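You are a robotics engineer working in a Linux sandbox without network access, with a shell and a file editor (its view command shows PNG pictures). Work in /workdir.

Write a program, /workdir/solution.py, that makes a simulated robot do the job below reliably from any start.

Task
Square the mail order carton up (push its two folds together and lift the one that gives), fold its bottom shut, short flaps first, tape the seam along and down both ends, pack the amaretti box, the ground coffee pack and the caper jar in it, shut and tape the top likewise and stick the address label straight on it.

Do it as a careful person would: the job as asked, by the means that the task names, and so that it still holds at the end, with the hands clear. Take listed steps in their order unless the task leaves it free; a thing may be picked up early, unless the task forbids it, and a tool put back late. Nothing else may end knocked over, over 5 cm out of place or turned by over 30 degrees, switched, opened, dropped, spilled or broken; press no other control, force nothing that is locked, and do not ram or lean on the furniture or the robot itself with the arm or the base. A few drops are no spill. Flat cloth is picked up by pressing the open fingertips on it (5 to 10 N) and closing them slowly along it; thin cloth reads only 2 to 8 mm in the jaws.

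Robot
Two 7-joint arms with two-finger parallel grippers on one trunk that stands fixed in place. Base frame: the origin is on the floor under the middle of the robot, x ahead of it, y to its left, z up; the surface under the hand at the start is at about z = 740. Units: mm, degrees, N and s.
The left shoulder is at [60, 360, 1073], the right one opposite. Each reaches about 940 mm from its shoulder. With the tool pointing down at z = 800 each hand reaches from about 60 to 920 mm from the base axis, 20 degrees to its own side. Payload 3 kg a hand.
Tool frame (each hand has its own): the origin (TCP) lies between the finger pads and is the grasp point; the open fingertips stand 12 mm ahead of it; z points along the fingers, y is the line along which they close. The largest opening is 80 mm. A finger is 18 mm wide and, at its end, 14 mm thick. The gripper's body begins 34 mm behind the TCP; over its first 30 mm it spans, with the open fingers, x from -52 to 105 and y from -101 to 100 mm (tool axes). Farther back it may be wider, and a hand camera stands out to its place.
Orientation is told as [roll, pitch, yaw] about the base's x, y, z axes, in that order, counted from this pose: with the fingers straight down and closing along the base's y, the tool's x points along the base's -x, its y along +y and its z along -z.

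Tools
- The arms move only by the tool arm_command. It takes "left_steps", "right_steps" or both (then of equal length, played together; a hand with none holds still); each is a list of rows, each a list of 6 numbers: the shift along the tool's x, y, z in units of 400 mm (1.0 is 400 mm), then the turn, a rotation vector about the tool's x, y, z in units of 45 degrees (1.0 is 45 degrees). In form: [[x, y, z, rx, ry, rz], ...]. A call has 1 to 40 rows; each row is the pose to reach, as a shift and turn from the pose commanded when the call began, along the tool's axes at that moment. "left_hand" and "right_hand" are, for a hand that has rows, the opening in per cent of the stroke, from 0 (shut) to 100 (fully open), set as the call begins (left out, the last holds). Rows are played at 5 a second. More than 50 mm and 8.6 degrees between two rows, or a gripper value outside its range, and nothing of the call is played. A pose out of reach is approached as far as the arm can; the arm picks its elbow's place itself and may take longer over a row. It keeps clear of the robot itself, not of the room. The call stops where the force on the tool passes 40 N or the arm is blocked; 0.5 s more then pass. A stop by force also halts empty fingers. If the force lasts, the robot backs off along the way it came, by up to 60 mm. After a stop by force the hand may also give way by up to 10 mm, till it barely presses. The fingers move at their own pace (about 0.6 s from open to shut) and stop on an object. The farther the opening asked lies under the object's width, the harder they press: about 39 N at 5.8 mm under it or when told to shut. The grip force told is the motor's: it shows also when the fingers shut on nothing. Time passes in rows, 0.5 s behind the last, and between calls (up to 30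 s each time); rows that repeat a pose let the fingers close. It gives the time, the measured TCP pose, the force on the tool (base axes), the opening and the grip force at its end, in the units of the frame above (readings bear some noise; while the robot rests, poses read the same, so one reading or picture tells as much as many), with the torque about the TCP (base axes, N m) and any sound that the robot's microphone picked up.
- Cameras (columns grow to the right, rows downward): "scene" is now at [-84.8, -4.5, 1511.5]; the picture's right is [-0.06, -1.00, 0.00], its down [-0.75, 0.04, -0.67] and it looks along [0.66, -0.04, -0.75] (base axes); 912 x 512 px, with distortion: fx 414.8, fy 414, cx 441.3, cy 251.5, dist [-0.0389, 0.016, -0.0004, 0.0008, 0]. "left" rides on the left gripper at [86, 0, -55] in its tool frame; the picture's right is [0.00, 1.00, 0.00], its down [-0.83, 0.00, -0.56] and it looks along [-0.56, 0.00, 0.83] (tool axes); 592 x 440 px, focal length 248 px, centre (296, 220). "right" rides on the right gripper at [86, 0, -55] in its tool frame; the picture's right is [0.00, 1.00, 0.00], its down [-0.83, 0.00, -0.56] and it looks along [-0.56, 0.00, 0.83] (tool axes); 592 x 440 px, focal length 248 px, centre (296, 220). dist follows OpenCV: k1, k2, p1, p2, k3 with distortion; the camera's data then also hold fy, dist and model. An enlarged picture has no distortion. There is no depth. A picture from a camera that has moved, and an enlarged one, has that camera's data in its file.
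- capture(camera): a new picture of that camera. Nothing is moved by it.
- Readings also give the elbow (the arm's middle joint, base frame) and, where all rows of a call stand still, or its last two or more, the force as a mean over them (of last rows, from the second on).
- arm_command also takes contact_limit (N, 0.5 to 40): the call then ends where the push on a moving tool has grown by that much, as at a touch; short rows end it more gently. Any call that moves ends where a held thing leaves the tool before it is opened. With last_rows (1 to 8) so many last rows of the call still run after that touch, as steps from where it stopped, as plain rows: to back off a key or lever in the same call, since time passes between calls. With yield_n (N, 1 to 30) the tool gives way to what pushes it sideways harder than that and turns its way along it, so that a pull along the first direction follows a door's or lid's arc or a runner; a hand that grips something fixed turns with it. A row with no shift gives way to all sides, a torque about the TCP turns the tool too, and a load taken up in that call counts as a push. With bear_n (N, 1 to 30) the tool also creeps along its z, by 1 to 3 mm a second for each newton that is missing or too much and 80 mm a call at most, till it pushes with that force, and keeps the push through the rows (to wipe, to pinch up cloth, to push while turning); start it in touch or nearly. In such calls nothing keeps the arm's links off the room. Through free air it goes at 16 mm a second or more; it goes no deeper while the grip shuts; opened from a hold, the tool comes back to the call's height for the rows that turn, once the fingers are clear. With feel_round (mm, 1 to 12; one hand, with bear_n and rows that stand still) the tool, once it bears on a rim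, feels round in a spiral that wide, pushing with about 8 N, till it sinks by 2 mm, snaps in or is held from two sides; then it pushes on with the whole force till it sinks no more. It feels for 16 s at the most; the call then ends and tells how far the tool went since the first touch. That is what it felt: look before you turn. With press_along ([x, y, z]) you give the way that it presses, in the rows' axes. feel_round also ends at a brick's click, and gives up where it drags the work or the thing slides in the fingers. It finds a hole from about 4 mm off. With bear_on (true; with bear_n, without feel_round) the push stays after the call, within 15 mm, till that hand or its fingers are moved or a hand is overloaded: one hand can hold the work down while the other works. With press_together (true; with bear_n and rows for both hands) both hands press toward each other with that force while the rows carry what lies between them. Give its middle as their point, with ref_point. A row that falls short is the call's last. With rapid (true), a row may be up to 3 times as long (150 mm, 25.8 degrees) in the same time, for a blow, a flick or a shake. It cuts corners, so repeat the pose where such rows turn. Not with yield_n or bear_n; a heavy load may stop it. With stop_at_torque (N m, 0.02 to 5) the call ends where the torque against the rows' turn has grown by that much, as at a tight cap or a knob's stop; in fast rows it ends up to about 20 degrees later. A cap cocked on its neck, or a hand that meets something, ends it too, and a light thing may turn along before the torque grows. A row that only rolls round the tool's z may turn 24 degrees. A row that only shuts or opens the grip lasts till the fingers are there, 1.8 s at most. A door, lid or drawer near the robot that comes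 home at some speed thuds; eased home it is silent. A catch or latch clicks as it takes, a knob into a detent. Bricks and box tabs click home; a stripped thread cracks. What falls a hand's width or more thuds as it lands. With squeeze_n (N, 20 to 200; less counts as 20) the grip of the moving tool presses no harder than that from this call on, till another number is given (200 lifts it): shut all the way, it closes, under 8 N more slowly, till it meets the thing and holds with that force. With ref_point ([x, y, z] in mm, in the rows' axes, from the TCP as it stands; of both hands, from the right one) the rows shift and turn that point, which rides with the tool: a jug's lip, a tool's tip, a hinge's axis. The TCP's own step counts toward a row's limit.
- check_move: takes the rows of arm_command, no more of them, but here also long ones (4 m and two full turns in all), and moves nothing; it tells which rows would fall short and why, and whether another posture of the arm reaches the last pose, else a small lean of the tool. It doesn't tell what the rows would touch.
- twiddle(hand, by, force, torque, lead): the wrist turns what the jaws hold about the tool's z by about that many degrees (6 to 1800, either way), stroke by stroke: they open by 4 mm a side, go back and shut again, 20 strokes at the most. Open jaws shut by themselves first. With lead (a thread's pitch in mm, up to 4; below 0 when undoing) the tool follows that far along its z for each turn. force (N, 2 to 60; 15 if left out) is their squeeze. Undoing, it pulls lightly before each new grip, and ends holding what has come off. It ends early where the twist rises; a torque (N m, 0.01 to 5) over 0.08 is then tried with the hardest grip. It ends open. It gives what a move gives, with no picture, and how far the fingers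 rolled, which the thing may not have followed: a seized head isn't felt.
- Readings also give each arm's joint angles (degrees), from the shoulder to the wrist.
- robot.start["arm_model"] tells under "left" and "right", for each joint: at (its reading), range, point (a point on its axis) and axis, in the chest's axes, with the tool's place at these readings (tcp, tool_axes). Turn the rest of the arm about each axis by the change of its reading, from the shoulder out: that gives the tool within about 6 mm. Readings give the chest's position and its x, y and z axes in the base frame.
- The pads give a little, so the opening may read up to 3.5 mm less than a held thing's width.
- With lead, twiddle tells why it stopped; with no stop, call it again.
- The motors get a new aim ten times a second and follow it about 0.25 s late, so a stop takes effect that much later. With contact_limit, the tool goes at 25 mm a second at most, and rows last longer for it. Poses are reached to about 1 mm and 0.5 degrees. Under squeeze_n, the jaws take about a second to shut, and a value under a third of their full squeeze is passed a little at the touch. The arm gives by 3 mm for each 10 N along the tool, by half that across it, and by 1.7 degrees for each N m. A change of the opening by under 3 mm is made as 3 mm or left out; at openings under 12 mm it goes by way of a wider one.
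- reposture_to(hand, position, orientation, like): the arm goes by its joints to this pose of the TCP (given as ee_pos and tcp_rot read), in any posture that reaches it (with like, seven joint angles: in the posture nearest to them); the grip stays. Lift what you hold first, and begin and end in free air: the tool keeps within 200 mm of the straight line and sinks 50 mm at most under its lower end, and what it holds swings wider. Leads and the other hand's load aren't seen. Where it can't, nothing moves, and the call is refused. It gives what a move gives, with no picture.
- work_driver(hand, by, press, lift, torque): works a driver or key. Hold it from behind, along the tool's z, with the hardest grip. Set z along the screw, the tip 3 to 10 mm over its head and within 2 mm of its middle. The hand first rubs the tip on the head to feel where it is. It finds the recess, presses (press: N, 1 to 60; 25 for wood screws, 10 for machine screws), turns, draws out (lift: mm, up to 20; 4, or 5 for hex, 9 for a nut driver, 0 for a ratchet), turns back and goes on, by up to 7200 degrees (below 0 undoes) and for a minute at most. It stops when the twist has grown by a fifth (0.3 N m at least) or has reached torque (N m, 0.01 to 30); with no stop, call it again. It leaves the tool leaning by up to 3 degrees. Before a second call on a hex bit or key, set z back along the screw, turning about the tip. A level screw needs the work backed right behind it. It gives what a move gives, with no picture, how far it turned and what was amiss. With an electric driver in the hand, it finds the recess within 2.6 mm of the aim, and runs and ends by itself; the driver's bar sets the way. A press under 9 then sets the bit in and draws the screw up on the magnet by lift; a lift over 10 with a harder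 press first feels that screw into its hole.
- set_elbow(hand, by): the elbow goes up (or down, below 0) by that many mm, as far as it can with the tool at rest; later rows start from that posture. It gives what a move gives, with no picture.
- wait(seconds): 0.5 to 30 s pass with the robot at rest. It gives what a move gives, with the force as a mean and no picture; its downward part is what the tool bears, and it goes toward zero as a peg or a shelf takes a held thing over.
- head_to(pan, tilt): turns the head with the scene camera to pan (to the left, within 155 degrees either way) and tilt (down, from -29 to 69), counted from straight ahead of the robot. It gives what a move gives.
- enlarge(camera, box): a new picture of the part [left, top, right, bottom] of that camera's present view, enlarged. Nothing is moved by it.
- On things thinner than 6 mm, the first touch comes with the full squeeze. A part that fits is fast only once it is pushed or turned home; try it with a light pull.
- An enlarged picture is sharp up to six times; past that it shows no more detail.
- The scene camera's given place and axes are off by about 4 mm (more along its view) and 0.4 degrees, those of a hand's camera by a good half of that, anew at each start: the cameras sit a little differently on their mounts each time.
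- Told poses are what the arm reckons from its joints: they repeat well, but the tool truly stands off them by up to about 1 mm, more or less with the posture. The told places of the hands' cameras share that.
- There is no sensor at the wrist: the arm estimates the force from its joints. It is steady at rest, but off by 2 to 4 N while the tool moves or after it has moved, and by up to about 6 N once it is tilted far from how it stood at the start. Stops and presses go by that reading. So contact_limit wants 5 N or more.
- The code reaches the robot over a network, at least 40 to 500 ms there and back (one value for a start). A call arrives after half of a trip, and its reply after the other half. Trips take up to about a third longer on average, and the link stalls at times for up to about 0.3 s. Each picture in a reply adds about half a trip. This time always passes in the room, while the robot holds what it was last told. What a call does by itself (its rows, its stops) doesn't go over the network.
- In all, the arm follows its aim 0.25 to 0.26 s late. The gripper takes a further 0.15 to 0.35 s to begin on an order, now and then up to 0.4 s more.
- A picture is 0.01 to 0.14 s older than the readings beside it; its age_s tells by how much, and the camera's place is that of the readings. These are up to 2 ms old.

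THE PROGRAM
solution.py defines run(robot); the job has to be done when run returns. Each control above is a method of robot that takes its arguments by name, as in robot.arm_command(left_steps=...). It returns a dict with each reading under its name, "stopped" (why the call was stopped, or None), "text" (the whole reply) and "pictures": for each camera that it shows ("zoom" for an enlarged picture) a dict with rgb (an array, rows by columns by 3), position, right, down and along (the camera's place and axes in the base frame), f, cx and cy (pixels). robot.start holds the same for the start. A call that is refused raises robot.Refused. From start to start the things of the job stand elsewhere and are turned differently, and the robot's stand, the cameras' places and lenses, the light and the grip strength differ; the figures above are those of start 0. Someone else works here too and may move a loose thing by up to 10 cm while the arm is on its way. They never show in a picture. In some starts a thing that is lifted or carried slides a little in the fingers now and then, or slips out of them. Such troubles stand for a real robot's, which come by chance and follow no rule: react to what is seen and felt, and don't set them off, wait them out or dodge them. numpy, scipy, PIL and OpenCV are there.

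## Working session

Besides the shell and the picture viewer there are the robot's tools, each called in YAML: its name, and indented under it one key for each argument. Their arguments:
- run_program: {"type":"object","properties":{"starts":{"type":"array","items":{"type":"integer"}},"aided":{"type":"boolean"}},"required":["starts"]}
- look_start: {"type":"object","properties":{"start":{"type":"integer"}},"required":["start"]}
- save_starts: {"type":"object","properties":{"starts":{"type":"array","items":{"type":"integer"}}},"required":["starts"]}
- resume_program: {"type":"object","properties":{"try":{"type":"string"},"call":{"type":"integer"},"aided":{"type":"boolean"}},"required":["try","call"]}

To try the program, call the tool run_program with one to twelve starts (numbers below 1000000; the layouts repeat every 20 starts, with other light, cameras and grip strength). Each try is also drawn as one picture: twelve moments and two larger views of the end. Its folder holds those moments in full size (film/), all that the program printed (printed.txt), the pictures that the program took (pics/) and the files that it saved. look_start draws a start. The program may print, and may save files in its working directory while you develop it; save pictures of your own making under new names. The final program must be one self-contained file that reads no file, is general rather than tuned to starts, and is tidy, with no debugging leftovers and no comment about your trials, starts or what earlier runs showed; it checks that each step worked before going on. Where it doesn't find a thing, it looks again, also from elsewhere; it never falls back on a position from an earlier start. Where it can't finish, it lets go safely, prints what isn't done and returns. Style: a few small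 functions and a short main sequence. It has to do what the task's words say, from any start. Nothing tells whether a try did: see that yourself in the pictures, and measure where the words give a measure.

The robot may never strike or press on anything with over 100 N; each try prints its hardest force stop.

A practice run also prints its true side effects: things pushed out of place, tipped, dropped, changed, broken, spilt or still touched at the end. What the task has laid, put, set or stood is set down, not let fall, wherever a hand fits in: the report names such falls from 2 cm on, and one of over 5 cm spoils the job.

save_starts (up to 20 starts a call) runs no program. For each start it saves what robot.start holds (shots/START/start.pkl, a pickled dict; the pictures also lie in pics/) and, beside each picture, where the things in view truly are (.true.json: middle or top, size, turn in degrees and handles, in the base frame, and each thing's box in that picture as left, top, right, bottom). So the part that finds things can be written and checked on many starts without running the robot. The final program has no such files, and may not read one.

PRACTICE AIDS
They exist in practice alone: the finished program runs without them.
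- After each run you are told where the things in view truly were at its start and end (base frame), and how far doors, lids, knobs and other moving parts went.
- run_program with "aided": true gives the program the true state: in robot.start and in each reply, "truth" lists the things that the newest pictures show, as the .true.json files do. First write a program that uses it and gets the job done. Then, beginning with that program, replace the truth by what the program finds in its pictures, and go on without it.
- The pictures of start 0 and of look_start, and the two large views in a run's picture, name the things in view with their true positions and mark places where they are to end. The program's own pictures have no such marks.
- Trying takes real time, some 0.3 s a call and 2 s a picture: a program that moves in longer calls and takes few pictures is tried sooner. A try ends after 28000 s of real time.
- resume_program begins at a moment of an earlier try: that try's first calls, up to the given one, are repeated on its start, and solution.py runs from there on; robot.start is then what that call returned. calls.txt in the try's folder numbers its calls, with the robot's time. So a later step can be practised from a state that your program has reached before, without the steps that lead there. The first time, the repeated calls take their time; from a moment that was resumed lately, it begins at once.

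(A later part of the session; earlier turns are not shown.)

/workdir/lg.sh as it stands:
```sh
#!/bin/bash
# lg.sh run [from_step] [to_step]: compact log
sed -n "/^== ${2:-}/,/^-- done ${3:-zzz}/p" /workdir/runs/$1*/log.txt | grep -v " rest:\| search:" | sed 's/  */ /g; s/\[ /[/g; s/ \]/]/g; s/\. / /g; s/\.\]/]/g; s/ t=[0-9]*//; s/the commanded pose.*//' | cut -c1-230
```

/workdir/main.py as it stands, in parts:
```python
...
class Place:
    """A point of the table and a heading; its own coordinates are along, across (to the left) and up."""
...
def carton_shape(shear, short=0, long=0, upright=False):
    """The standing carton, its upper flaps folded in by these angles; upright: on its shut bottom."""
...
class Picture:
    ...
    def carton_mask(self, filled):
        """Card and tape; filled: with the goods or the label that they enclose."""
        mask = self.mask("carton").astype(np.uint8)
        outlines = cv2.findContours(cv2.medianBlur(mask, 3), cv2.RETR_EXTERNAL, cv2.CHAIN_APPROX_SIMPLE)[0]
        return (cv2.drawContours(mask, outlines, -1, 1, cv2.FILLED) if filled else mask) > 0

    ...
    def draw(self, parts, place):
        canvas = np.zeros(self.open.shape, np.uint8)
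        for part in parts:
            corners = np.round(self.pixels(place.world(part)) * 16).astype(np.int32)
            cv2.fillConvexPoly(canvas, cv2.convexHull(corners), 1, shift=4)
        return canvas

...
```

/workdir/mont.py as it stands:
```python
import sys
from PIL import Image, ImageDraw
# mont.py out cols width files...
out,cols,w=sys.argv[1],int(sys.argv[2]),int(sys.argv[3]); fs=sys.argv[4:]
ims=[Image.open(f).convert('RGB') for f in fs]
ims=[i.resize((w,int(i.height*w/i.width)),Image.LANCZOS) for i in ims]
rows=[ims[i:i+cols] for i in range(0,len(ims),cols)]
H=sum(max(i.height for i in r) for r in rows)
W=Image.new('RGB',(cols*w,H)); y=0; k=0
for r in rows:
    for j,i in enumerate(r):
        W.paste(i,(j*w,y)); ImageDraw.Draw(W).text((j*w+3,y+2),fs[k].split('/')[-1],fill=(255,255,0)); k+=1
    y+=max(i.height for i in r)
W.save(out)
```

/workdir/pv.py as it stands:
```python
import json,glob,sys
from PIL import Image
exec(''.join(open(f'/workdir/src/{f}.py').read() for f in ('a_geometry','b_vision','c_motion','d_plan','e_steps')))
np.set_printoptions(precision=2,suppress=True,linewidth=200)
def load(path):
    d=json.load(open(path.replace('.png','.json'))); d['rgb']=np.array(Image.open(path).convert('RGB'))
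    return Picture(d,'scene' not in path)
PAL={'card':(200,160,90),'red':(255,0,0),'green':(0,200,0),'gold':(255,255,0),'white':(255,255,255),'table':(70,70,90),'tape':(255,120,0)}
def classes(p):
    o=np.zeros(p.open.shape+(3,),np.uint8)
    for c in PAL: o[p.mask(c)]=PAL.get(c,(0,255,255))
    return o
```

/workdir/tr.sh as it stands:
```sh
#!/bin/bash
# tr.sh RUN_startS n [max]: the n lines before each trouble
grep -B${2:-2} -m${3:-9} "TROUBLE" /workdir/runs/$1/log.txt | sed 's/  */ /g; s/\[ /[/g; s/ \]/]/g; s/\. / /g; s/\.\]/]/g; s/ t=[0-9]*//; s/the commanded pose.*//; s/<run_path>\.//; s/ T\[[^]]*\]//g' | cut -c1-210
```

run_program:
  starts: [21,36,38,39,20,31,22,23]
  aided: true

```text
start 21: the program ran to its end; ended at 1378 s after 592 calls; force stops 0; side effects: amaretti box was let fall 3 cm into its place; picture: runs/073_start21/film.png
truly, at the start (base frame, mm): mail order carton middle [522.0, -364.0, 742.0], turned -67.0 degrees; amaretti box middle [505.0, 84.0, 765.0], turned -91.0 degrees; mail order carton inside top [476.0, -384.0, 818.0], turned -67.0 degrees; ground coffee pack middle [533.0, -123.0, 762.0], turned -57.0 degrees; caper jar middle [715.0, -117.0, 770.0], turned 78.0 degrees; address label middle [597.0, 54.0, 815.0], turned -104.0 degrees; label feeder middle [622.0, 48.0, 777.0], turned -104.0 degrees; mail order carton left bottom flap middle [425.0, -367.0, 748.0], turned to 0.0 degrees (shut 90.0, open 0.0); mail order carton front bottom flap middle [435.0, -401.0, 742.0], turned to 0.0 degrees (shut 90.0, open 0.0); mail order carton back bottom flap middle [494.0, -539.0, 751.0], turned to 0.0 degrees (shut 90.0, open 0.0); mail order carton left wall middle [508.0, -332.0, 748.0], turned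 to 2.0 degrees (shut 90.0, open 0.0); mail order carton back wall middle [580.0, -502.0, 751.0], turned to 178.0 degrees (shut 90.0, open 0.0); mail order carton left top flap middle [591.0, -297.0, 748.0], turned to 0.0 degrees (shut 90.0, open 0.0); mail order carton front top flap middle [608.0, -327.0, 742.0], turned to 0.0 degrees (shut 90.0, open 0.0); mail order carton back top flap middle [667.0, -465.0, 751.0], turned to 0.0 degrees (shut 90.0, open 0.0); red tape gun middle [566.0, -731.0, 769.0], turned 34.0 degrees
truly, at the end (base frame, mm): mail order carton middle [473.0, -155.0, 797.0], turned 17.0 degrees; amaretti box middle [440.0, -231.0, 772.0], turned -164.0 degrees; mail order carton inside top [495.0, -229.0, 748.0], turned 17.0 degrees; ground coffee pack middle [550.0, -195.0, 770.0], turned 17.0 degrees; caper jar middle [518.0, -272.0, 773.0], turned -2.0 degrees; address label middle [508.0, -263.0, 855.0], turned -73.0 degrees; red tape gun middle [565.0, -728.0, 769.0], turned 34.0 degrees; mail order carton back top flap middle [512.0, -264.0, 853.0], turned to 89.9 degrees (shut 90.0, open 0.0); mail order carton left top flap middle [427.0, -248.0, 849.0], turned to 89.7 degrees (shut 90.0, open 0.0); mail order carton back wall middle [523.0, -301.0, 797.0], turned to 92.5 degrees (shut 90.0, open 0.0); water globe middle [540.0, 660.0, 788.0], turned -90.0 degrees; mail order carton left wall middle [391.0, -260.0, 797.0], turned to 87.5 degrees (shut 90.0, open 0.0); mail order carton front top flap middle [484.0, -192.0, 853.0], turned to 89.9 degrees (shut 90.0, open 0.0); mail order carton right top flap middle [569.0, -208.0, 849.0], turned to 89.7 degrees (shut 90.0, open 0.0)
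truly, parts that move: mail order carton left bottom flap turns from 90 (shut) to 0 (open) degrees: 0 at the start, -0.2 to 166.1 on the way, 89.7 at the end; mail order carton front bottom flap turns from 90 (shut) to 0 (open) degrees: 0 at the start, -2.1 to 90.4 on the way, 90 at the end; mail order carton back bottom flap turns from 90 (shut) to 0 (open) degrees: 0 at the start, -24.5 to 90.5 on the way, 90 at the end; mail order carton left wall turns from 90 (shut) to 0 (open) degrees: 2 at the start, 2 to 135 on the way, 87.5 at the end; mail order carton back wall turns from 90 (shut) to 0 (open) degrees: 178 at the start, 45 to 178 on the way, 92.5 at the end; mail order carton left top flap turns from 90 (shut) to 0 (open) degrees: 0 at the start, -1.9 to 119 on the way, 89.7 at the end; mail order carton front top flap turns from 90 (shut) to 0 (open) degrees: 0 at the start, -103.8 to 90.3 on the way, 89.9 at the end; mail order carton back top flap turns from 90 (shut) to 0 (open) degrees: 0 at the start, -104.5 to 90.3 on the way, 89.9 at the end
tape_top: the arm was stopped: stopped in row 6 (right hand): the arm was blocked; the commanded pose is now the measured one
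reached stick_label call 592
clock 1378.1 real 1331 s

start 36: the program ran to its end; ended at 1060 s after 438 calls; force stops 0; side effects: amaretti box was let fall 3 cm into its place; picture: runs/073_start36/film.png
truly, at the start (base frame, mm): mail order carton middle [541.0, -184.0, 742.0], turned -94.0 degrees; amaretti box middle [386.0, 125.0, 765.0], turned -93.0 degrees; mail order carton inside top [491.0, -181.0, 818.0], turned -94.0 degrees; ground coffee pack middle [515.0, 138.0, 762.0], turned 112.0 degrees; caper jar middle [569.0, 9.0, 770.0], turned 91.0 degrees; address label middle [640.0, 144.0, 815.0], turned -110.0 degrees; label feeder middle [665.0, 135.0, 777.0], turned -110.0 degrees; mail order carton back bottom flap middle [437.0, -328.0, 751.0], turned to 0.0 degrees (shut 90.0, open 0.0); mail order carton back wall middle [531.0, -334.0, 751.0], turned to 178.0 degrees (shut 90.0, open 0.0); mail order carton front bottom flap middle [447.0, -178.0, 742.0], turned to 0.0 degrees (shut 90.0, open 0.0); mail order carton left bottom flap middle [453.0, -143.0, 748.0], turned to 0.0 degrees (shut 90.0, open 0.0); mail order carton left wall middle [543.0, -149.0, 748.0], turned to 2.0 degrees (shut 90.0, open 0.0); mail order carton back top flap middle [624.0, -340.0, 751.0], turned to 0.0 degrees (shut 90.0, open 0.0); mail order carton front top flap middle [634.0, -191.0, 742.0], turned to 0.0 degrees (shut 90.0, open 0.0); mail order carton left top flap middle [633.0, -155.0, 748.0], turned to 0.0 degrees (shut 90.0, open 0.0)
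truly, at the end (base frame, mm): mail order carton middle [523.0, -93.0, 797.0], turned 16.0 degrees; amaretti box middle [488.0, -170.0, 772.0], turned -164.0 degrees; mail order carton inside top [544.0, -167.0, 748.0], turned 16.0 degrees; ground coffee pack middle [600.0, -135.0, 770.0], turned -164.0 degrees; caper jar middle [566.0, -212.0, 773.0], turned 105.0 degrees; address label middle [558.0, -200.0, 855.0], turned -74.0 degrees; red tape gun middle [565.0, -651.0, 769.0], turned 13.0 degrees; mail order carton back top flap middle [561.0, -202.0, 853.0], turned to 90.1 degrees (shut 90.0, open 0.0)
truly, parts that move: mail order carton back bottom flap turns from 90 (shut) to 0 (open) degrees: 0 at the start, -16.1 to 90.4 on the way, 90 at the end; mail order carton back wall turns from 90 (shut) to 0 (open) degrees: 178 at the start, 45 to 178 on the way, 92.5 at the end; mail order carton front bottom flap turns from 90 (shut) to 0 (open) degrees: 0 at the start, -2.2 to 90.4 on the way, 90 at the end; mail order carton left bottom flap turns from 90 (shut) to 0 (open) degrees: 0 at the start, -0.9 to 166.4 on the way, 89.7 at the end; mail order carton left wall turns from 90 (shut) to 0 (open) degrees: 2 at the start, 2 to 135 on the way, 87.5 at the end; mail order carton back top flap turns from 90 (shut) to 0 (open) degrees: 0 at the start, -104.7 to 90.3 on the way, 90.1 at the end; mail order carton front top flap turns from 90 (shut) to 0 (open) degrees: 0 at the start, -104.2 to 90.3 on the way, 90.1 at the end; mail order carton left top flap turns from 90 (shut) to 0 (open) degrees: 0 at the start, -1.6 to 115.1 on the way, 89.8 at the end
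reached stick_label call 438
clock 1059.6 real 982 s

start 38: the program ran to its end; ended at 1299 s after 543 calls; force stops 0; side effects: amaretti box was let fall 3 cm into its place; ground coffee pack was let fall 2 cm into its place; picture: runs/073_start38/film.png
truly, at the start (base frame, mm): mail order carton middle [613.0, -210.0, 742.0], turned -92.0 degrees; amaretti box middle [526.0, 67.0, 765.0], turned 131.0 degrees; mail order carton inside top [563.0, -208.0, 818.0], turned -92.0 degrees; ground coffee pack middle [649.0, -14.0, 762.0], turned -108.0 degrees; caper jar middle [718.0, 186.0, 770.0], turned -45.0 degrees; address label middle [789.0, -13.0, 815.0], turned -65.0 degrees; mail order carton left bottom flap middle [524.0, -172.0, 748.0], turned to 0.0 degrees (shut 90.0, open 0.0); mail order carton front bottom flap middle [519.0, -207.0, 742.0], turned to 0.0 degrees (shut 90.0, open 0.0); mail order carton back bottom flap middle [514.0, -357.0, 751.0], turned to 0.0 degrees (shut 90.0, open 0.0); mail order carton left wall middle [614.0, -175.0, 748.0], turned to 2.0 degrees (shut 90.0, open 0.0); mail order carton back wall middle [608.0, -360.0, 751.0], turned to 178.0 degrees (shut 90.0, open 0.0); mail order carton left top flap middle [704.0, -178.0, 748.0], turned to 0.0 degrees (shut 90.0, open 0.0); mail order carton front top flap middle [707.0, -213.0, 742.0], turned to 0.0 degrees (shut 90.0, open 0.0); label feeder middle [813.0, -2.0, 777.0], turned -65.0 degrees; mail order carton back top flap middle [702.0, -363.0, 751.0], turned to 0.0 degrees (shut 90.0, open 0.0)
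truly, at the end (base frame, mm): mail order carton middle [569.0, -181.0, 797.0], turned 11.0 degrees; amaretti box middle [531.0, -253.0, 772.0], turned 9.0 degrees; ground coffee pack middle [638.0, -233.0, 770.0], turned 9.0 degrees; caper jar middle [594.0, -301.0, 773.0], turned -80.0 degrees; address label middle [789.0, -13.0, 815.0], turned -65.0 degrees; mail order carton left top flap middle [514.0, -268.0, 849.0], turned to 89.7 degrees (shut 90.0, open 0.0); mail order carton back top flap middle [598.0, -293.0, 853.0], turned to 89.9 degrees (shut 90.0, open 0.0); mail order carton back wall middle [605.0, -330.0, 797.0], turned to 92.5 degrees (shut 90.0, open 0.0); mail order carton left wall middle [477.0, -277.0, 797.0], turned to 87.5 degrees (shut 90.0, open 0.0); red tape gun middle [696.0, -635.0, 769.0], turned 0.0 degrees; mail order carton front top flap middle [577.0, -218.0, 853.0], turned to 90.0 degrees (shut 90.0, open 0.0)
truly, parts that move: mail order carton left bottom flap turns from 90 (shut) to 0 (open) degrees: 0 at the start, 0 to 164.9 on the way, 89.7 at the end; mail order carton front bottom flap turns from 90 (shut) to 0 (open) degrees: 0 at the start, -2.2 to 90.3 on the way, 90 at the end; mail order carton back bottom flap turns from 90 (shut) to 0 (open) degrees: 0 at the start, -18.7 to 90.4 on the way, 90 at the end; mail order carton left wall turns from 90 (shut) to 0 (open) degrees: 2 at the start, 2 to 135 on the way, 87.5 at the end; mail order carton back wall turns from 90 (shut) to 0 (open) degrees: 178 at the start, 45 to 178 on the way, 92.5 at the end; mail order carton left top flap turns from 90 (shut) to 0 (open) degrees: 0 at the start, -1.9 to 109.4 on the way, 89.7 at the end; mail order carton front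 top flap turns from 90 (shut) to 0 (open) degrees: 0 at the start, -105.2 to 90.3 on the way, 90 at the end; mail order carton back top flap turns from 90 (shut) to 0 (open) degrees: 0 at the start, -103.3 to 90.3 on the way, 89.9 at the end
pack_good: the fingers missed the caper jar
tape_top: the arm was stopped: stopped in row 6 (right hand): the held thing left the tool; the commanded pose is now the measured one
stick_label: the arm was stopped: stopped in row 5 (right hand): the arm was blocked (forearm on something outside); the commanded pose is now the measured one
stick_label: the arm was stopped: stopped in row 5 (right hand): the arm was blocked (forearm on something outside); the commanded pose is now the measured one
stick_label: the arm was stopped: stopped in row 5 (right hand): the arm was blocked (forearm on something outside); the commanded pose is now the measured one
FAILED in stick_label call 542 Trouble(Trouble('the arm was stopped: stopped in row 5 (right hand): the arm was blocked (forearm on something outside); the commanded pose is now the measured one'))
clock 1298.7 real 1151 s

start 39: the program ran to its end; ended at 1083 s after 461 calls; force stops 0; side effects: amaretti box was let fall 3 cm into its place; ground coffee pack was let fall 4 cm into its place; picture: runs/073_start39/film.png
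truly, at the start (base frame, mm): mail order carton middle [571.0, -210.0, 742.0], turned -103.0 degrees; amaretti box middle [503.0, 119.0, 765.0], turned -88.0 degrees; mail order carton inside top [523.0, -200.0, 818.0], turned -103.0 degrees; ground coffee pack middle [558.0, -6.0, 762.0], turned -70.0 degrees; caper jar middle [537.0, 238.0, 770.0], turned 99.0 degrees; address label middle [733.0, -4.0, 815.0], turned -110.0 degrees; mail order carton back bottom flap middle [447.0, -336.0, 751.0], turned to 0.0 degrees (shut 90.0, open 0.0); mail order carton right bottom flap middle [443.0, -371.0, 744.0], turned to -0.0 degrees (shut 90.0, open 0.0); mail order carton back wall middle [538.0, -357.0, 751.0], turned to 178.0 degrees (shut 90.0, open 0.0); mail order carton front bottom flap middle [480.0, -190.0, 742.0], turned to 0.0 degrees (shut 90.0, open 0.0); mail order carton left bottom flap middle [491.0, -156.0, 748.0], turned to 0.0 degrees (shut 90.0, open 0.0); mail order carton left wall middle [579.0, -176.0, 748.0], turned to 2.0 degrees (shut 90.0, open 0.0); mail order carton back top flap middle [630.0, -377.0, 751.0], turned to 0.0 degrees (shut 90.0, open 0.0); label feeder middle [758.0, -12.0, 777.0], turned -110.0 degrees; mail order carton front top flap middle [663.0, -231.0, 742.0], turned to 0.0 degrees (shut 90.0, open 0.0); mail order carton left top flap middle [667.0, -196.0, 748.0], turned to 0.0 degrees (shut 90.0, open 0.0)
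truly, at the end (base frame, mm): mail order carton middle [535.0, -134.0, 797.0], turned 14.0 degrees; amaretti box middle [497.0, -207.0, 772.0], turned -167.0 degrees; mail order carton inside top [553.0, -209.0, 748.0], turned 14.0 degrees; ground coffee pack middle [610.0, -178.0, 770.0], turned 12.0 degrees; caper jar middle [573.0, -254.0, 773.0], turned 74.0 degrees; address label middle [562.0, -241.0, 856.0], turned -77.0 degrees; mail order carton back top flap middle [568.0, -245.0, 853.0], turned to 90.1 degrees (shut 90.0, open 0.0); mail order carton left top flap middle [484.0, -224.0, 849.0], turned to 89.8 degrees (shut 90.0, open 0.0); mail order carton back wall middle [577.0, -282.0, 797.0], turned to 92.5 degrees (shut 90.0, open 0.0); red tape gun middle [721.0, -606.0, 769.0], turned 25.0 degrees; mail order carton left wall middle [447.0, -234.0, 797.0], turned to 87.5 degrees (shut 90.0, open 0.0)
truly, parts that move: mail order carton back bottom flap turns from 90 (shut) to 0 (open) degrees: 0 at the start, -16.2 to 90.5 on the way, 90 at the end; mail order carton right bottom flap turns from 90 (shut) to 0 (open) degrees: -0 at the start, -0.3 to 172 on the way, 89.7 at the end; mail order carton back wall turns from 90 (shut) to 0 (open) degrees: 178 at the start, 45 to 178 on the way, 92.5 at the end; mail order carton front bottom flap turns from 90 (shut) to 0 (open) degrees: 0 at the start, -2.2 to 90.4 on the way, 90 at the end; mail order carton left bottom flap turns from 90 (shut) to 0 (open) degrees: 0 at the start, -0.3 to 164.8 on the way, 89.7 at the end; mail order carton left wall turns from 90 (shut) to 0 (open) degrees: 2 at the start, 2 to 135 on the way, 87.5 at the end; mail order carton back top flap turns from 90 (shut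) to 0 (open) degrees: 0 at the start, -105.5 to 90.3 on the way, 90.1 at the end; mail order carton front top flap turns from 90 (shut) to 0 (open) degrees: 0 at the start, -103.9 to 90.3 on the way, 90.1 at the end
reached stick_label call 461
clock 1083.1 real 1034 s

start 20: the program ran to its end; ended at 1129 s after 468 calls; force stops 0; side effects: amaretti box was let fall 3 cm into its place; ground coffee pack was let fall 3 cm into its place; picture: runs/073_start20/film.png
truly, at the start (base frame, mm): mail order carton middle [635.0, -169.0, 742.0], turned -147.0 degrees; amaretti box middle [455.0, 7.0, 765.0], turned 80.0 degrees; mail order carton inside top [608.0, -127.0, 818.0], turned -147.0 degrees; ground coffee pack middle [563.0, 95.0, 762.0], turned -106.0 degrees; caper jar middle [456.0, 168.0, 770.0], turned 99.0 degrees; address label middle [725.0, 44.0, 815.0], turned -100.0 degrees; mail order carton back bottom flap middle [458.0, -173.0, 751.0], turned to 0.0 degrees (shut 90.0, open 0.0); mail order carton back wall middle [510.0, -251.0, 751.0], turned to 178.0 degrees (shut 90.0, open 0.0); mail order carton right bottom flap middle [431.0, -195.0, 744.0], turned to -0.0 degrees (shut 90.0, open 0.0); mail order carton right wall middle [480.0, -271.0, 744.0], turned to 2.0 degrees (shut 90.0, open 0.0); mail order carton back top flap middle [561.0, -329.0, 751.0], turned to 0.0 degrees (shut 90.0, open 0.0); mail order carton front bottom flap middle [583.0, -90.0, 742.0], turned to 0.0 degrees (shut 90.0, open 0.0); mail order carton left bottom flap middle [615.0, -74.0, 748.0], turned to 0.0 degrees (shut 90.0, open 0.0); mail order carton left wall middle [664.0, -149.0, 748.0], turned to 2.0 degrees (shut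 90.0, open 0.0); label feeder middle [751.0, 40.0, 777.0], turned -100.0 degrees; mail order carton front top flap middle [687.0, -247.0, 742.0], turned to 0.0 degrees (shut 90.0, open 0.0)
truly, at the end (base frame, mm): mail order carton middle [538.0, -109.0, 797.0], turned 13.0 degrees; amaretti box middle [498.0, -182.0, 772.0], turned 14.0 degrees; mail order carton inside top [555.0, -183.0, 748.0], turned 13.0 degrees; ground coffee pack middle [612.0, -151.0, 770.0], turned 16.0 degrees; caper jar middle [577.0, -229.0, 773.0], turned 76.0 degrees; address label middle [567.0, -218.0, 855.0], turned -76.0 degrees; red tape gun middle [636.0, -571.0, 769.0], turned 21.0 degrees; mail order carton back top flap middle [570.0, -219.0, 853.0], turned to 90.1 degrees (shut 90.0, open 0.0); mail order carton left top flap middle [486.0, -198.0, 849.0], turned to 89.8 degrees (shut 90.0, open 0.0); mail order carton back wall middle [579.0, -257.0, 797.0], turned to 92.5 degrees (shut 90.0, open 0.0)
truly, parts that move: mail order carton back bottom flap turns from 90 (shut) to 0 (open) degrees: 0 at the start, -12.2 to 90.4 on the way, 90 at the end; mail order carton back wall turns from 90 (shut) to 0 (open) degrees: 178 at the start, 82.7 to 178 on the way, 92.5 at the end; mail order carton right bottom flap turns from 90 (shut) to 0 (open) degrees: -0 at the start, -0.2 to 170 on the way, 89.7 at the end; mail order carton right wall turns from 90 (shut) to 0 (open) degrees: 2 at the start, 2 to 97.3 on the way, 87.5 at the end; mail order carton back top flap turns from 90 (shut) to 0 (open) degrees: 0 at the start, -105 to 90.3 on the way, 90.1 at the end; mail order carton front bottom flap turns from 90 (shut) to 0 (open) degrees: 0 at the start, -2.1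 to 90.5 on the way, 90 at the end; mail order carton left bottom flap turns from 90 (shut) to 0 (open) degrees: 0 at the start, -0.1 to 170 on the way, 89.7 at the end; mail order carton left wall turns from 90 (shut) to 0 (open) degrees: 2 at the start, 2 to 97.3 on the way, 87.5 at the end
reached stick_label call 468
clock 1129.1 real 1077 s

start 31: the program ran to its end; ended at 1206 s after 554 calls; force stops 0; side effects: amaretti box was let fall 3 cm into its place; ground coffee pack was let fall 3 cm into its place; picture: runs/073_start31/film.png
truly, at the start (base frame, mm): amaretti box middle [632.0, 7.0, 765.0], turned 84.0 degrees; mail order carton inside top [721.0, -324.0, 818.0], turned -116.0 degrees; ground coffee pack middle [734.0, -74.0, 762.0], turned -1.0 degrees; caper jar middle [759.0, 24.0, 770.0], turned 147.0 degrees; address label middle [896.0, -59.0, 815.0], turned -88.0 degrees; mail order carton back bottom flap middle [615.0, -440.0, 751.0], turned to 0.0 degrees (shut 90.0, open 0.0); mail order carton front bottom flap middle [681.0, -305.0, 742.0], turned to 0.0 degrees (shut 90.0, open 0.0); mail order carton right bottom flap middle [604.0, -473.0, 744.0], turned to -0.0 degrees (shut 90.0, open 0.0); mail order carton left bottom flap middle [700.0, -275.0, 748.0], turned to 0.0 degrees (shut 90.0, open 0.0); mail order carton back wall middle [700.0, -481.0, 751.0], turned to 178.0 degrees (shut 90.0, open 0.0); mail order carton left wall middle [781.0, -314.0, 748.0], turned to 2.0 degrees (shut 90.0, open 0.0); shower tray middle [610.0, 780.0, 749.0], turned -90.0 degrees; water globe middle [740.0, 660.0, 788.0], turned -90.0 degrees
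truly, at the end (base frame, mm): mail order carton middle [639.0, -215.0, 797.0], turned 14.0 degrees; amaretti box middle [602.0, -285.0, 772.0], turned 11.0 degrees; ground coffee pack middle [714.0, -257.0, 770.0], turned 12.0 degrees; caper jar middle [674.0, -333.0, 773.0], turned 158.0 degrees; address label middle [672.0, -325.0, 855.0], turned -75.0 degrees; mail order carton left top flap middle [589.0, -305.0, 849.0], turned to 89.7 degrees (shut 90.0, open 0.0); mail order carton left wall middle [552.0, -316.0, 797.0], turned to 87.5 degrees (shut 90.0, open 0.0); mail order carton back top flap middle [673.0, -325.0, 853.0], turned to 90.0 degrees (shut 90.0, open 0.0); mail order carton back wall middle [682.0, -362.0, 797.0], turned to 92.5 degrees (shut 90.0, open 0.0); mail order carton front top flap middle [648.0, -252.0, 853.0], turned to 90.0 degrees (shut 90.0, open 0.0)
truly, parts that move: mail order carton back bottom flap turns from 90 (shut) to 0 (open) degrees: 0 at the start, -19.7 to 90.3 on the way, 90 at the end; mail order carton front bottom flap turns from 90 (shut) to 0 (open) degrees: 0 at the start, -2.1 to 90.4 on the way, 90 at the end; mail order carton right bottom flap turns from 90 (shut) to 0 (open) degrees: -0 at the start, -0.4 to 172 on the way, 89.7 at the end; mail order carton left bottom flap turns from 90 (shut) to 0 (open) degrees: 0 at the start, -0.1 to 172 on the way, 89.7 at the end; mail order carton back wall turns from 90 (shut) to 0 (open) degrees: 178 at the start, 83.7 to 178 on the way, 92.5 at the end; mail order carton left wall turns from 90 (shut) to 0 (open) degrees: 2 at the start, 2 to 96.3 on the way, 87.5 at the end; mail order carton back top flap turns from 90 (shut) to 0 (open) degrees: 0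 at the start, -104 to 90.3 on the way, 90 at the end; mail order carton front top flap turns from 90 (shut) to 0 (open) degrees: 0 at the start, -104.5 to 90.3 on the way, 90 at the end
stick_label: a pose is out of reach
reached stick_label call 554
clock 1205.8 real 1086 s

start 22: the program ran to its end; ended at 1267 s after 587 calls; force stops 0; side effects: amaretti box was let fall 2 cm into its place; ground coffee pack was let fall 3 cm into its place; picture: runs/073_start22/film.png
truly, at the start (base frame, mm): mail order carton middle [697.0, -173.0, 742.0], turned -109.0 degrees; amaretti box middle [608.0, 103.0, 765.0], turned 94.0 degrees; mail order carton inside top [650.0, -157.0, 818.0], turned -109.0 degrees; ground coffee pack middle [705.0, 99.0, 762.0], turned -86.0 degrees; caper jar middle [637.0, 291.0, 770.0], turned 78.0 degrees; address label middle [803.0, 166.0, 815.0], turned -92.0 degrees; mail order carton back bottom flap middle [560.0, -286.0, 751.0], turned to 0.0 degrees (shut 90.0, open 0.0); mail order carton back wall middle [649.0, -315.0, 751.0], turned to 178.0 degrees (shut 90.0, open 0.0); mail order carton right bottom flap middle [553.0, -320.0, 744.0], turned to -0.0 degrees (shut 90.0, open 0.0); mail order carton front bottom flap middle [608.0, -143.0, 742.0], turned to 0.0 degrees (shut 90.0, open 0.0); mail order carton back top flap middle [738.0, -345.0, 751.0], turned to 0.0 degrees (shut 90.0, open 0.0); mail order carton left bottom flap middle [623.0, -111.0, 748.0], turned to 0.0 degrees (shut 90.0, open 0.0); mail order carton left wall middle [708.0, -140.0, 748.0], turned to 2.0 degrees (shut 90.0, open 0.0); mail order carton front top flap middle [786.0, -203.0, 742.0], turned to 0.0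 degrees (shut 90.0, open 0.0); mail order carton left top flap middle [793.0, -168.0, 748.0], turned to 0.0 degrees (shut 90.0, open 0.0); label feeder middle [829.0, 165.0, 777.0], turned -92.0 degrees
truly, at the end (base frame, mm): mail order carton middle [591.0, -40.0, 797.0], turned 7.0 degrees; amaretti box middle [543.0, -111.0, 772.0], turned 10.0 degrees; ground coffee pack middle [655.0, -94.0, 770.0], turned 7.0 degrees; caper jar middle [638.0, 290.0, 770.0], turned 78.0 degrees; address label middle [803.0, 166.0, 815.0], turned -92.0 degrees; mail order carton back top flap middle [621.0, -221.0, 876.0], turned to -52.3 degrees (shut 90.0, open 0.0)
truly, parts that move: mail order carton back bottom flap turns from 90 (shut) to 0 (open) degrees: 0 at the start, -28.4 to 90.3 on the way, 90 at the end; mail order carton back wall turns from 90 (shut) to 0 (open) degrees: 178 at the start, 45 to 178 on the way, 92.5 at the end; mail order carton right bottom flap turns from 90 (shut) to 0 (open) degrees: -0 at the start, -0.4 to 169.7 on the way, 89.8 at the end; mail order carton front bottom flap turns from 90 (shut) to 0 (open) degrees: 0 at the start, -2.2 to 90.3 on the way, 90.1 at the end; mail order carton back top flap turns from 90 (shut) to 0 (open) degrees: 0 at the start, -104.3 to 2 on the way, -52.3 at the end; mail order carton left bottom flap turns from 90 (shut) to 0 (open) degrees: 0 at the start, -0.3 to 172 on the way, 89.8 at the end; mail order carton left wall turns from 90 (shut) to 0 (open) degrees: 2 at the start, 2 to 135 on the way, 87.5 at the end; mail order carton front top flap turns from 90 (shut) to 0 (open) degrees: 0 at the start, -102.8 to 3.5 on the way, -51.6 at the end
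pack_good: the caper jar does not go into the carton
pack_good: the caper jar does not go into the carton
pack_good: the caper jar does not go into the carton
pack_goods: the caper jar does not go into the carton
pack_good: the caper jar does not go into the carton
pack_good: the caper jar does not go into the carton
pack_good: the caper jar does not go into the carton
pack_goods: the caper jar does not go into the carton
pack_good: the caper jar does not go into the carton
pack_good: the caper jar does not go into the carton
pack_good: the caper jar does not go into the carton
pack_goods: the caper jar does not go into the carton
FAILED in pack_goods call 586 Trouble(Trouble(Trouble('the caper jar does not go into the carton')))
clock 1266.4 real 969 s

start 23: the program ran to its end; ended at 1120 s after 501 calls; force stops 0; side effects: amaretti box was let fall 3 cm into its place; ground coffee pack was let fall 3 cm into its place; picture: runs/073_start23/film.png
truly, at the start (base frame, mm): mail order carton middle [531.0, -133.0, 742.0], turned -67.0 degrees; amaretti box middle [442.0, 70.0, 765.0], turned -83.0 degrees; mail order carton inside top [485.0, -152.0, 818.0], turned -67.0 degrees; ground coffee pack middle [538.0, 68.0, 762.0], turned -64.0 degrees; caper jar middle [614.0, 214.0, 770.0], turned -123.0 degrees; address label middle [682.0, 85.0, 815.0], turned -79.0 degrees; mail order carton back bottom flap middle [502.0, -307.0, 751.0], turned to 0.0 degrees (shut 90.0, open 0.0); mail order carton back wall middle [589.0, -271.0, 751.0], turned to 178.0 degrees (shut 90.0, open 0.0); mail order carton back top flap middle [675.0, -235.0, 751.0], turned to 0.0 degrees (shut 90.0, open 0.0); label feeder middle [708.0, 90.0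, 777.0], turned -79.0 degrees; mail order carton front bottom flap middle [445.0, -169.0, 742.0], turned to 0.0 degrees (shut 90.0, open 0.0); mail order carton left bottom flap middle [435.0, -135.0, 748.0], turned to 0.0 degrees (shut 90.0, open 0.0); mail order carton left wall middle [518.0, -100.0, 748.0], turned to 2.0 degrees (shut 90.0, open 0.0); mail order carton front top flap middle [618.0, -97.0, 742.0], turned to 0.0 degrees (shut 90.0, open 0.0); mail order carton left top flap middle [601.0, -66.0, 748.0], turned to 0.0 degrees (shut 90.0, open 0.0)
truly, at the end (base frame, mm): mail order carton middle [537.0, -88.0, 797.0], turned 15.0 degrees; amaretti box middle [507.0, -160.0, 772.0], turned -165.0 degrees; mail order carton inside top [557.0, -162.0, 748.0], turned 15.0 degrees; ground coffee pack middle [610.0, -130.0, 770.0], turned 13.0 degrees; caper jar middle [581.0, -205.0, 773.0], turned -150.0 degrees; address label middle [566.0, -196.0, 855.0], turned -75.0 degrees
truly, parts that move: mail order carton back bottom flap turns from 90 (shut) to 0 (open) degrees: 0 at the start, -17.4 to 90.3 on the way, 90 at the end; mail order carton back wall turns from 90 (shut) to 0 (open) degrees: 178 at the start, 45 to 178 on the way, 92.5 at the end; mail order carton back top flap turns from 90 (shut) to 0 (open) degrees: 0 at the start, -104.9 to 90.3 on the way, 89.9 at the end; mail order carton front bottom flap turns from 90 (shut) to 0 (open) degrees: 0 at the start, -2.1 to 90.4 on the way, 90 at the end; mail order carton left bottom flap turns from 90 (shut) to 0 (open) degrees: 0 at the start, 0 to 168.3 on the way, 89.7 at the end; mail order carton left wall turns from 90 (shut) to 0 (open) degrees: 2 at the start, 2 to 135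 on the way, 87.5 at the end; mail order carton front top flap turns from 90 (shut) to 0 (open) degrees: 0 at the start, -104.7 to 90.3 on the way, 89.9 at the end; mail order carton left top flap turns from 90 (shut) to 0 (open) degrees: 0 at the start, -1.7 to 109.1 on the way, 89.7 at the end
pack_good: the ground coffee pack does not go into the carton
reached stick_label call 501
clock 1120.2 real 1064 s
```

```bash
cd /workdir; ./tr.sh 073_start38 5 3 | tail -13; echo; ./tr.sh 073_start21 3; echo; ./tr.sh 073_start31 3; echo; ./tr.sh 073_start22 7 1; echo;  ./tr.sh 073_start23 7 1
```

```text
[376] grasp_gun:1049 r p[654.3 -652.6 768.8] r[0 -18 0] F[-1.1 -1.1 0.3] o52.1 g0 e1248 
[377] grasp_gun:1050 r p[654.5 -652.4 769.2] r[0 -18 0] F[-1.2 -1.4 0.4] o22.1 g36 e1248 
[378] picture right bbf=90 btf=90 bw=92 fbf=90 ftf=90 lbf=89 ltf=89 lw=87 rtf=89 I[557.0, -156.0, 748.0] 12.0 
 shows red 1.00 (10)
[379] using_gun:1093 r p[654.4 -652.3 829] r[0 -18 0] F[0.6 -1.4 -0.3] o0.0 g28 e1284 
!! TROUBLE Trouble: the arm was stopped: stopped in row 6 (right hand): the held thing left the tool; 
--
[499] search:549 r p[748.7 -32.1 1011.4] r[0 0 27] F[1.5 -0.8 -0.4] o52.1 g0 e1238 
[500] picture right bbf=90 btf=90 bw=92 fbf=90 ftf=90 ltf=89 lw=87 rbf=89 rtf=89 rw=87 C[580.5 -259 797] yaw 11.4 
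 saw label (790.0 -16.2 24.9) err 1.0 -3.2 -0.1 match 0.98
[501] peel_label:1339 r p[685.4 -64.7 891.6] r[-55 0 115] F[-0.6 0.2 -0.3] o30.0 g0 e1177 
[502] peel_label:1340 r p[705.1 -56.2 854.9] r[-55 0 115] F[-0.8 0.2 -1.4] o30.0 g0 e1145 
!! TROUBLE Trouble: the arm was stopped: stopped in row 5 (right hand): the arm was blocked (forearm on something outside); 

[450] release_gun:1054 r p[539.5 -766.6 769.3] r[0 -18 34] F[-1.5 -1 -1.3] o52.0 g0 e1260 
[451] release_gun:1055 r p[539.2 -766.3 829.1] r[0 -18 34] F[0.8 -0.3 -0.5] o52.0 g0 e1294 
[452] rest:466 r p[448.1 -561 1099.3] r[0 0 0] F[0.8 -1.7 1.6] o52.0 g0 e1397 [-34 -21 6 136 2 64 -29] 
!! TROUBLE Trouble: the arm was stopped: stopped in row 6 (right hand): the arm was blocked; 

[532] lay_label:1358 r p[636.9 -331.7 885.3] r[-30 0 105] F[0.6 0.6 2.8] o0.4 g42 e1340 
[533] lay_label:1359 l p[706.8 -195.2 939.7] r[0 -45 -85] F[-0.9 2.7 -0.5] o0.0 g30 e1186 
[534] lay_label:1360 l p[711.1 -254.3 893.1] r[0 -45 -85] F[-1.5 2.4 0] o0.0 g30 e1040 
!! TROUBLE OutOfReach: a pose is out of reach

[334] lower_into_carton:1279 l p[593.6 -158.9 925.1] r[0 0 -84] F[0 -0.9 -2.3] o43.7 g17 e1239 
[335] lower_into_carton:1280 l p[593.3 -158.9 887.4] r[-2 -1 -84] F[-0.6 0.1 -0.8] o43.7 g17 e1223 
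[336] carrying:750 l p[634 289.7 970.2] r[0 0 -46] F[-0.3 0.8 -1.8] o43.7 g17 e1365 
[337] set_down:733 l p[633.5 289.9 811.4] r[0 0 -46] F[-1.4 0.1 -0.2] o43.7 g17 e1309 
[338] set_down:734 l p[633.2 290.2 796.5] r[0 0 -46] F[-1 0.7 -0.9] o43.7 g17 e1301 
[339] set_down:735 l p[633.3 290.2 796.5] r[0 0 -46] F[-1 0.7 0.7] o55.5 g0 e1301 
[340] set_down:736 l p[633 289.8 866.3] r[0 0 -46] F[0.2 -0.1 -2.9] o55.5 g0 e1334 
!! TROUBLE Trouble: the caper jar does not go into the carton

[289] lower_into_carton:1279 l p[600.4 -136 924.6] r[0 0 13] F[1 -0.3 -3.1] o46.9 g17 e1248 
[290] lower_into_carton:1280 l p[601.3 -135.2 876.7] r[0 -1 13] F[0.6 -1.1 -2.2] o46.9 g17 e1231 
[291] carrying:750 l p[761.8 279 967.7] r[0 1 0] F[-0.3 -2 -1.1] o46.9 g17 e1286 
[292] set_down:733 l p[758.9 278.7 793.9] r[0 1 -1] F[1.7 -0.4 -2.8] o46.9 g18 e1216 
[293] set_down:734 l p[758.9 278.6 781.4] r[0 1 -1] F[-0.8 -0.7 2.9] o46.9 g17 e1208 
[294] set_down:735 l p[758.9 278.6 781.4] r[0 0 -1] F[0 -0.3 0.4] o58.7 g0 e1208 
[295] set_down:736 l p[759.7 279.2 849.6] r[0 1 -1] F[0.8 -0.8 -3] o58.7 g0 e1244 
!! TROUBLE Trouble: the ground coffee pack does not go into the carton
```

```bash
cd /workdir && grep -A1 "^\[33[45]\]\|^\[33[01]\]" runs/073_start22/log.txt | sed 's/  */ /g' | cut -c1-330; grep "lower_into_carton:1280" runs/073_start2[23]/log.txt | sed 's/  */ /g; s/.*log.txt//; s/the commanded.*//' | cut -c1-260;  ./lg.sh 073_start21 tape_top tape_top | grep -B3 -A1 -m1 "blocked" | cut -c1-230; ls runs/073_start22/film runs/073_start38/film | tr '\n' ' '
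```

```text
[330] pick_good:726 t=723 l p[631.8 290.6 796.1] r[ 0 0 -45] F[-0.5 0.5 0. ] T[ 15 -27 35] o68.1 g0 e1301 
[331] pick_good:727 t=727 l p[632. 290.8 796.2] r[ 0 0 -45] F[-0.3 0.1 -0.1] T[ 16 -28 33] o43.7 g17 e1301 
[332] carrying:745 t=728 l p[631.8 290.8 826.4] r[ 0 0 -45] F[-0.6 -0.3 -3.1] T[18 -8 0] o43.7 g17 e1316 
--
[334] lower_into_carton:1279 t=733 l p[ 593.6 -158.9 925.1] r[ 0 0 -84] F[ 0. -0.9 -2.3] T[ 24 -22 21] o43.7 g17 e1239 
[335] lower_into_carton:1280 t=736 l p[ 593.3 -158.9 887.4] r[ -2 -1 -84] F[-0.6 0.1 -0.8] T[ 5 -28 9] o43.7 g17 e1223 
[336] carrying:750 t=743 l p[634. 289.7 970.2] r[ 0 0 -46] F[-0.3 0.8 -1.8] T[ 5 -20 -6] o43.7 g17 e1365 
:[297] lower_into_carton:1280 t=655 l p[ 543.1 -111.9 823.6] r[ 0 0 -171] F[-1. 0.6 9.3] T[ 10 -15 13] o49.6 g14 e1250 
:[316] lower_into_carton:1280 t=699 l p[650.2 -97.9 822.4] r[0 0 6] F[-1.4 2.7 10.4] T[ 23 -26 45] o47.0 g16 e1195 
:[335] lower_into_carton:1280 t=736 l p[ 593.3 -158.9 887.4] r[ -2 -1 -84] F[-0.6 0.1 -0.8] T[ 5 -28 9] o43.7 g17 e1223 
:[362] lower_into_carton:1280 t=797 l p[ 590.2 -160. 887.6] r[ -2 0 -85] F[-0.9 1.2 -2.2] T[-15 -1 13] o42.9 g17 e1222 
:[389] lower_into_carton:1280 t=857 l p[ 590.8 -160. 889.7] r[ -1 0 -84] F[ 1. 0.4 -0.9] T[-12 38 28] o43.7 g16 e1224 
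:[424] lower_into_carton:1280 t=927 l p[ 590.5 -158.4 888.9] r[ -1 0 -85] F[-1.3 0.6 -0.4] T[ -7 -18 14] o43.3 g17 e1223 
:[451] lower_into_carton:1280 t=984 l p[ 589.7 -158.9 889.3] r[ -1 0 -84] F[-0.2 0.5 0.9] T[-16 6 10] o43.3 g17 e1226 
:[478] lower_into_carton:1280 t=1044 l p[ 590.8 -157.9 888.8] r[ -1 0 -84] F[-0.3 -1.2 -0.7] T[12 -7 8] o43.7 g17 e1226 
:[513] lower_into_carton:1280 t=1114 l p[ 591.6 -159.9 887.7] r[ -2 0 -84] F[-0.5 -0.6 -1.2] T[ 16 -10 8] o43.7 g17 e1221 
:[540] lower_into_carton:1280 t=1170 l p[ 590.6 -159. 887.9] r[ -2 0 -84] F[-0.4 2.1 -1. ] T[-8 2 -3] o43.3 g17 e1222 
:[567] lower_into_carton:1280 t=1227 l p[ 589.3 -159.2 889.7] r[ -1 0 -84] F[-0.8 0.9 1.3] T[ 1 -6 3] o43.7 g17 e1226 
:[271] lower_into_carton:1280 t=600 l p[ 494.5 -161.5 824.7] r[ 0 0 -167] F[-0.5 -0.8 1.8] T[ 33 0 -10] o50.2 g13 e1228 
:[290] lower_into_carton:1280 t=642 l p[ 601.3 -135.2 876.7] r[ 0 -1 13] F[ 0.6 -1.1 -2.2] T[11 -6 23] o46.9 g17 e1231 
:[317] lower_into_carton:1280 t=707 l p[ 608.8 -132.6 821. ] r[ 1 0 13] F[-1. -1. 6.5] T[ 48 -19 11] o46.9 g17 e1197 
:[336] lower_into_carton:1280 t=749 l p[ 577.1 -202.1 812.7] r[ 0 -1 -76] F[ 2.9 -2.7 6.5] T[-25 7 5] o43.9 g19 e1162 
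[449] return_gun:1080 r p[539.5 -766.7 769.5] r[0 -18 34] F[0.2 -2.1 -2.4] T[3 22 -2] o22.0 g42 e1261 
[450] release_gun:1054 r p[539.5 -766.6 769.3] r[0 -18 34] F[-1.5 -1 -1.3] T[23 -17 -16] o52.0 g0 e1260 
[451] release_gun:1055 r p[539.2 -766.3 829.1] r[0 -18 34] F[0.8 -0.3 -0.5] T[9 8 -8] o52.0 g0 e1294 
!! TROUBLE <run_path>.Trouble: the arm was stopped: stopped in row 6 (right hand): the arm was blocked; 
[453] picture scene bbf=90 btf=90 bw=92 fbf=90 ftf=90 lbf=89 ltf=89 lw=87 rbf=89 rtf=89 rw=87 C[503.5 -226.5 797] yaw 16.3 
runs/073_start22/film: 00_0s.png 01_53s.png 02_108s.png 03_178s.png 04_287s.png 05_447s.png 06_723s.png 07_854s.png 08_941s.png 09_1058s.png 10_1184s.png 11_1267s.png  runs/073_start38/film: 00_0s.png 01_52s.png 02_92s.png 03_165s.png 04_244s.png 05_382s.png 06_525s.png 07_750s.png 08_882s.png 09_1041s.png 10_1195s.png 11_1299s.png 
```

```bash
cd /workdir && sed -n '/^\[318\]/,/^\[327\]/p' runs/073_start22/log.txt | grep -A1 "picture" | grep -v "^--\|rest\|search" | sed 's/  */ /g' | cut -c1-200;  sed -n '/^\[273\]/,/^\[285\]/p' runs/073_start23/log.txt | grep -A1 "picture" | grep -v "^--\|rest\|search" | sed 's/  */ /g' | cut -c1-200; sed -n '/== tape_top/,/TROUBLE/p' runs/073_start21/log.txt | tail -12 | head -7 | sed 's/  */ /g' | cut -c1-200; ls runs/073_start22/p32*png; python3 mont.py v/m.png 2 700 runs/073_start22/p324_right.png runs/073_start38/film/10_1195s.png
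```

```text
[320] picture left bbf=90 btf=-52 bw=92 fbf=90 ftf=-51 ltf=0 lw=87 rbf=89 rtf=0 rw=87 C[ 604. -115.5 797. ] yaw 7.4 
 shows green 0.10 (164)
[322] picture left btf=-52 fbf=90 ftf=-51 rtf=0 rw=87 I[601.0, -116.0, 748.0] 8.0 
 saw caper jar (634.2 289.7 -7.9) err -2.8 -1.3 4.1 match 0.92
[325] picture right bbf=90 btf=-52 bw=92 fbf=90 ftf=-51 lbf=89 ltf=0 lw=87 rtf=0 rw=87 C[ 604. -115.5 797. ] yaw 7.4 
 saw carton (586.2 -118.0 5.6) [110.7 -4.4 -63.3] match 0.91
[275] picture left bbf=90 btf=-52 bw=92 fbf=90 ftf=-53 lbf=89 ltf=0 lw=87 rtf=0 rw=87 C[ 549. -163. 797.] yaw 13.4 
 shows red 0.08 (134)
[277] picture left btf=-52 ftf=-53 ltf=0 rtf=0 I[546.0, -164.0, 748.0] 13.0 
 saw ground coffee pack (759.4 278.8 -0.5) err 0.4 -2.2 -0.5 match 0.96
[280] picture right bbf=90 btf=-52 bw=92 fbf=90 ftf=-53 lbf=89 ltf=0 lw=87 rtf=0 rw=87 C[ 549. -163. 797.] yaw 13.4 
 saw carton (552.5 -161.5 13.2) [ 92.4 -2. -62.5] match 0.98
[283] picture left btf=-52 ftf=-53 ltf=0 rtf=0 rw=87 I[546.0, -164.0, 748.0] 13.0 
[284] pick_good:725 t=626 l p[761.7 278.5 829.3] r[ 0 0 -1] F[ 1. -1.1 -0.6] T[15 -3 6] o64.4 g0 e1235 
[441] run_tape:1175 t=1031 l p[ 516. -158.7 879.2] r[ 0 -40 -73] F[0.2 1.5 2. ] T[ 3 27 -26] o80.0 g0 e1254 
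[442] run_tape:1176 t=1034 l p[ 516.2 -158.2 869.1] r[ 0 -41 -73] F[-1.2 3.9 15.8] T[ 17 34 -32] o79.9 g0 e1248 
[443] run_tape:1177 t=1042 r p[ 298.9 -286.7 1007. ] r[ 68 50 -11] F[-1.6 -6.9 -6.4] T[ 39 5 -48] o22.0 g42 e1382 
[444] run_tape:1177 t=1046 r p[ 262. -298.5 989.7] r[75 38 -6] F[-1.3 -5.3 -7.3] T[ 41 0 -47] o22.0 g42 e1390 
[446] _pu:1514 t=1048 r p[ 251.1 -303.1 981.6] r[78 34 -5] F[-3.2 -5.1 -8.5] T[ 45 -6 -78] o22.0 g42 e1397 
[447] using_gun:1099 t=1050 r p[ 250.1 -452.9 1101. ] r[78 34 -5] F[-2. -4. -9.3] T[ 47 5 -54] o22.0 g42 e1397 
[448] return_gun:1079 t=1056 r p[ 539.9 -766.6 799.2] r[ 0 -18 34] F[-1.1 -2.5 -5.1] T[ 14 -9 -11] o22.0 g42 e1278 
runs/073_start22/p320_left.png
runs/073_start22/p322_left.png
runs/073_start22/p325_right.png
runs/073_start22/p328_left.pngTraceback (most recent call last):
  File "/workdir/mont.py", line 5, in <module>
    ims=[Image.open(f).convert('RGB') for f in fs]
         ~~~~~~~~~~^^^
    fp = builtins.open(filename, "rb")
FileNotFoundError: [Errno 2] No such file or directory: 'runs/073_start22/p324_right.png'
```

```bash
cd /workdir && cat > t7.py <<'E'
from pv import *
p=load('runs/073_start22/p325_right.png')
m=p.carton_mask(True); im=np.array(Image.open('runs/073_start22/p325_right.png').convert('RGB'))
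o=im.copy(); o[m]=o[m]//2+np.array([0,100,0],np.uint8)
d=p.draw(carton_shape(87.5,0,-52,True),Place(604,-115.5,7.4)); cv2.drawContours(o,cv2.findContours(d,0,1)[0],-1,(255,0,0),1)
Image.fromarray(np.hstack([im,o])).save('v/c.png')
E
python3 t7.py; ls runs/073_start38/p5*scene.png; grep "push.* at (-122" runs/073_start21/log.txt | awk '{print $6}' | uniq -c;  python3 mont.py v/m.png 2 700 runs/073_start38/film/10_1195s.png $(ls runs/073_start38/p5*scene.png | head -1)
```

```text
runs/073_start38/p503_scene.png
runs/073_start38/p519_scene.png
runs/073_start38/p535_scene.png
runs/073_start38/p543_scene.png
     19 56)
     17 50)
```

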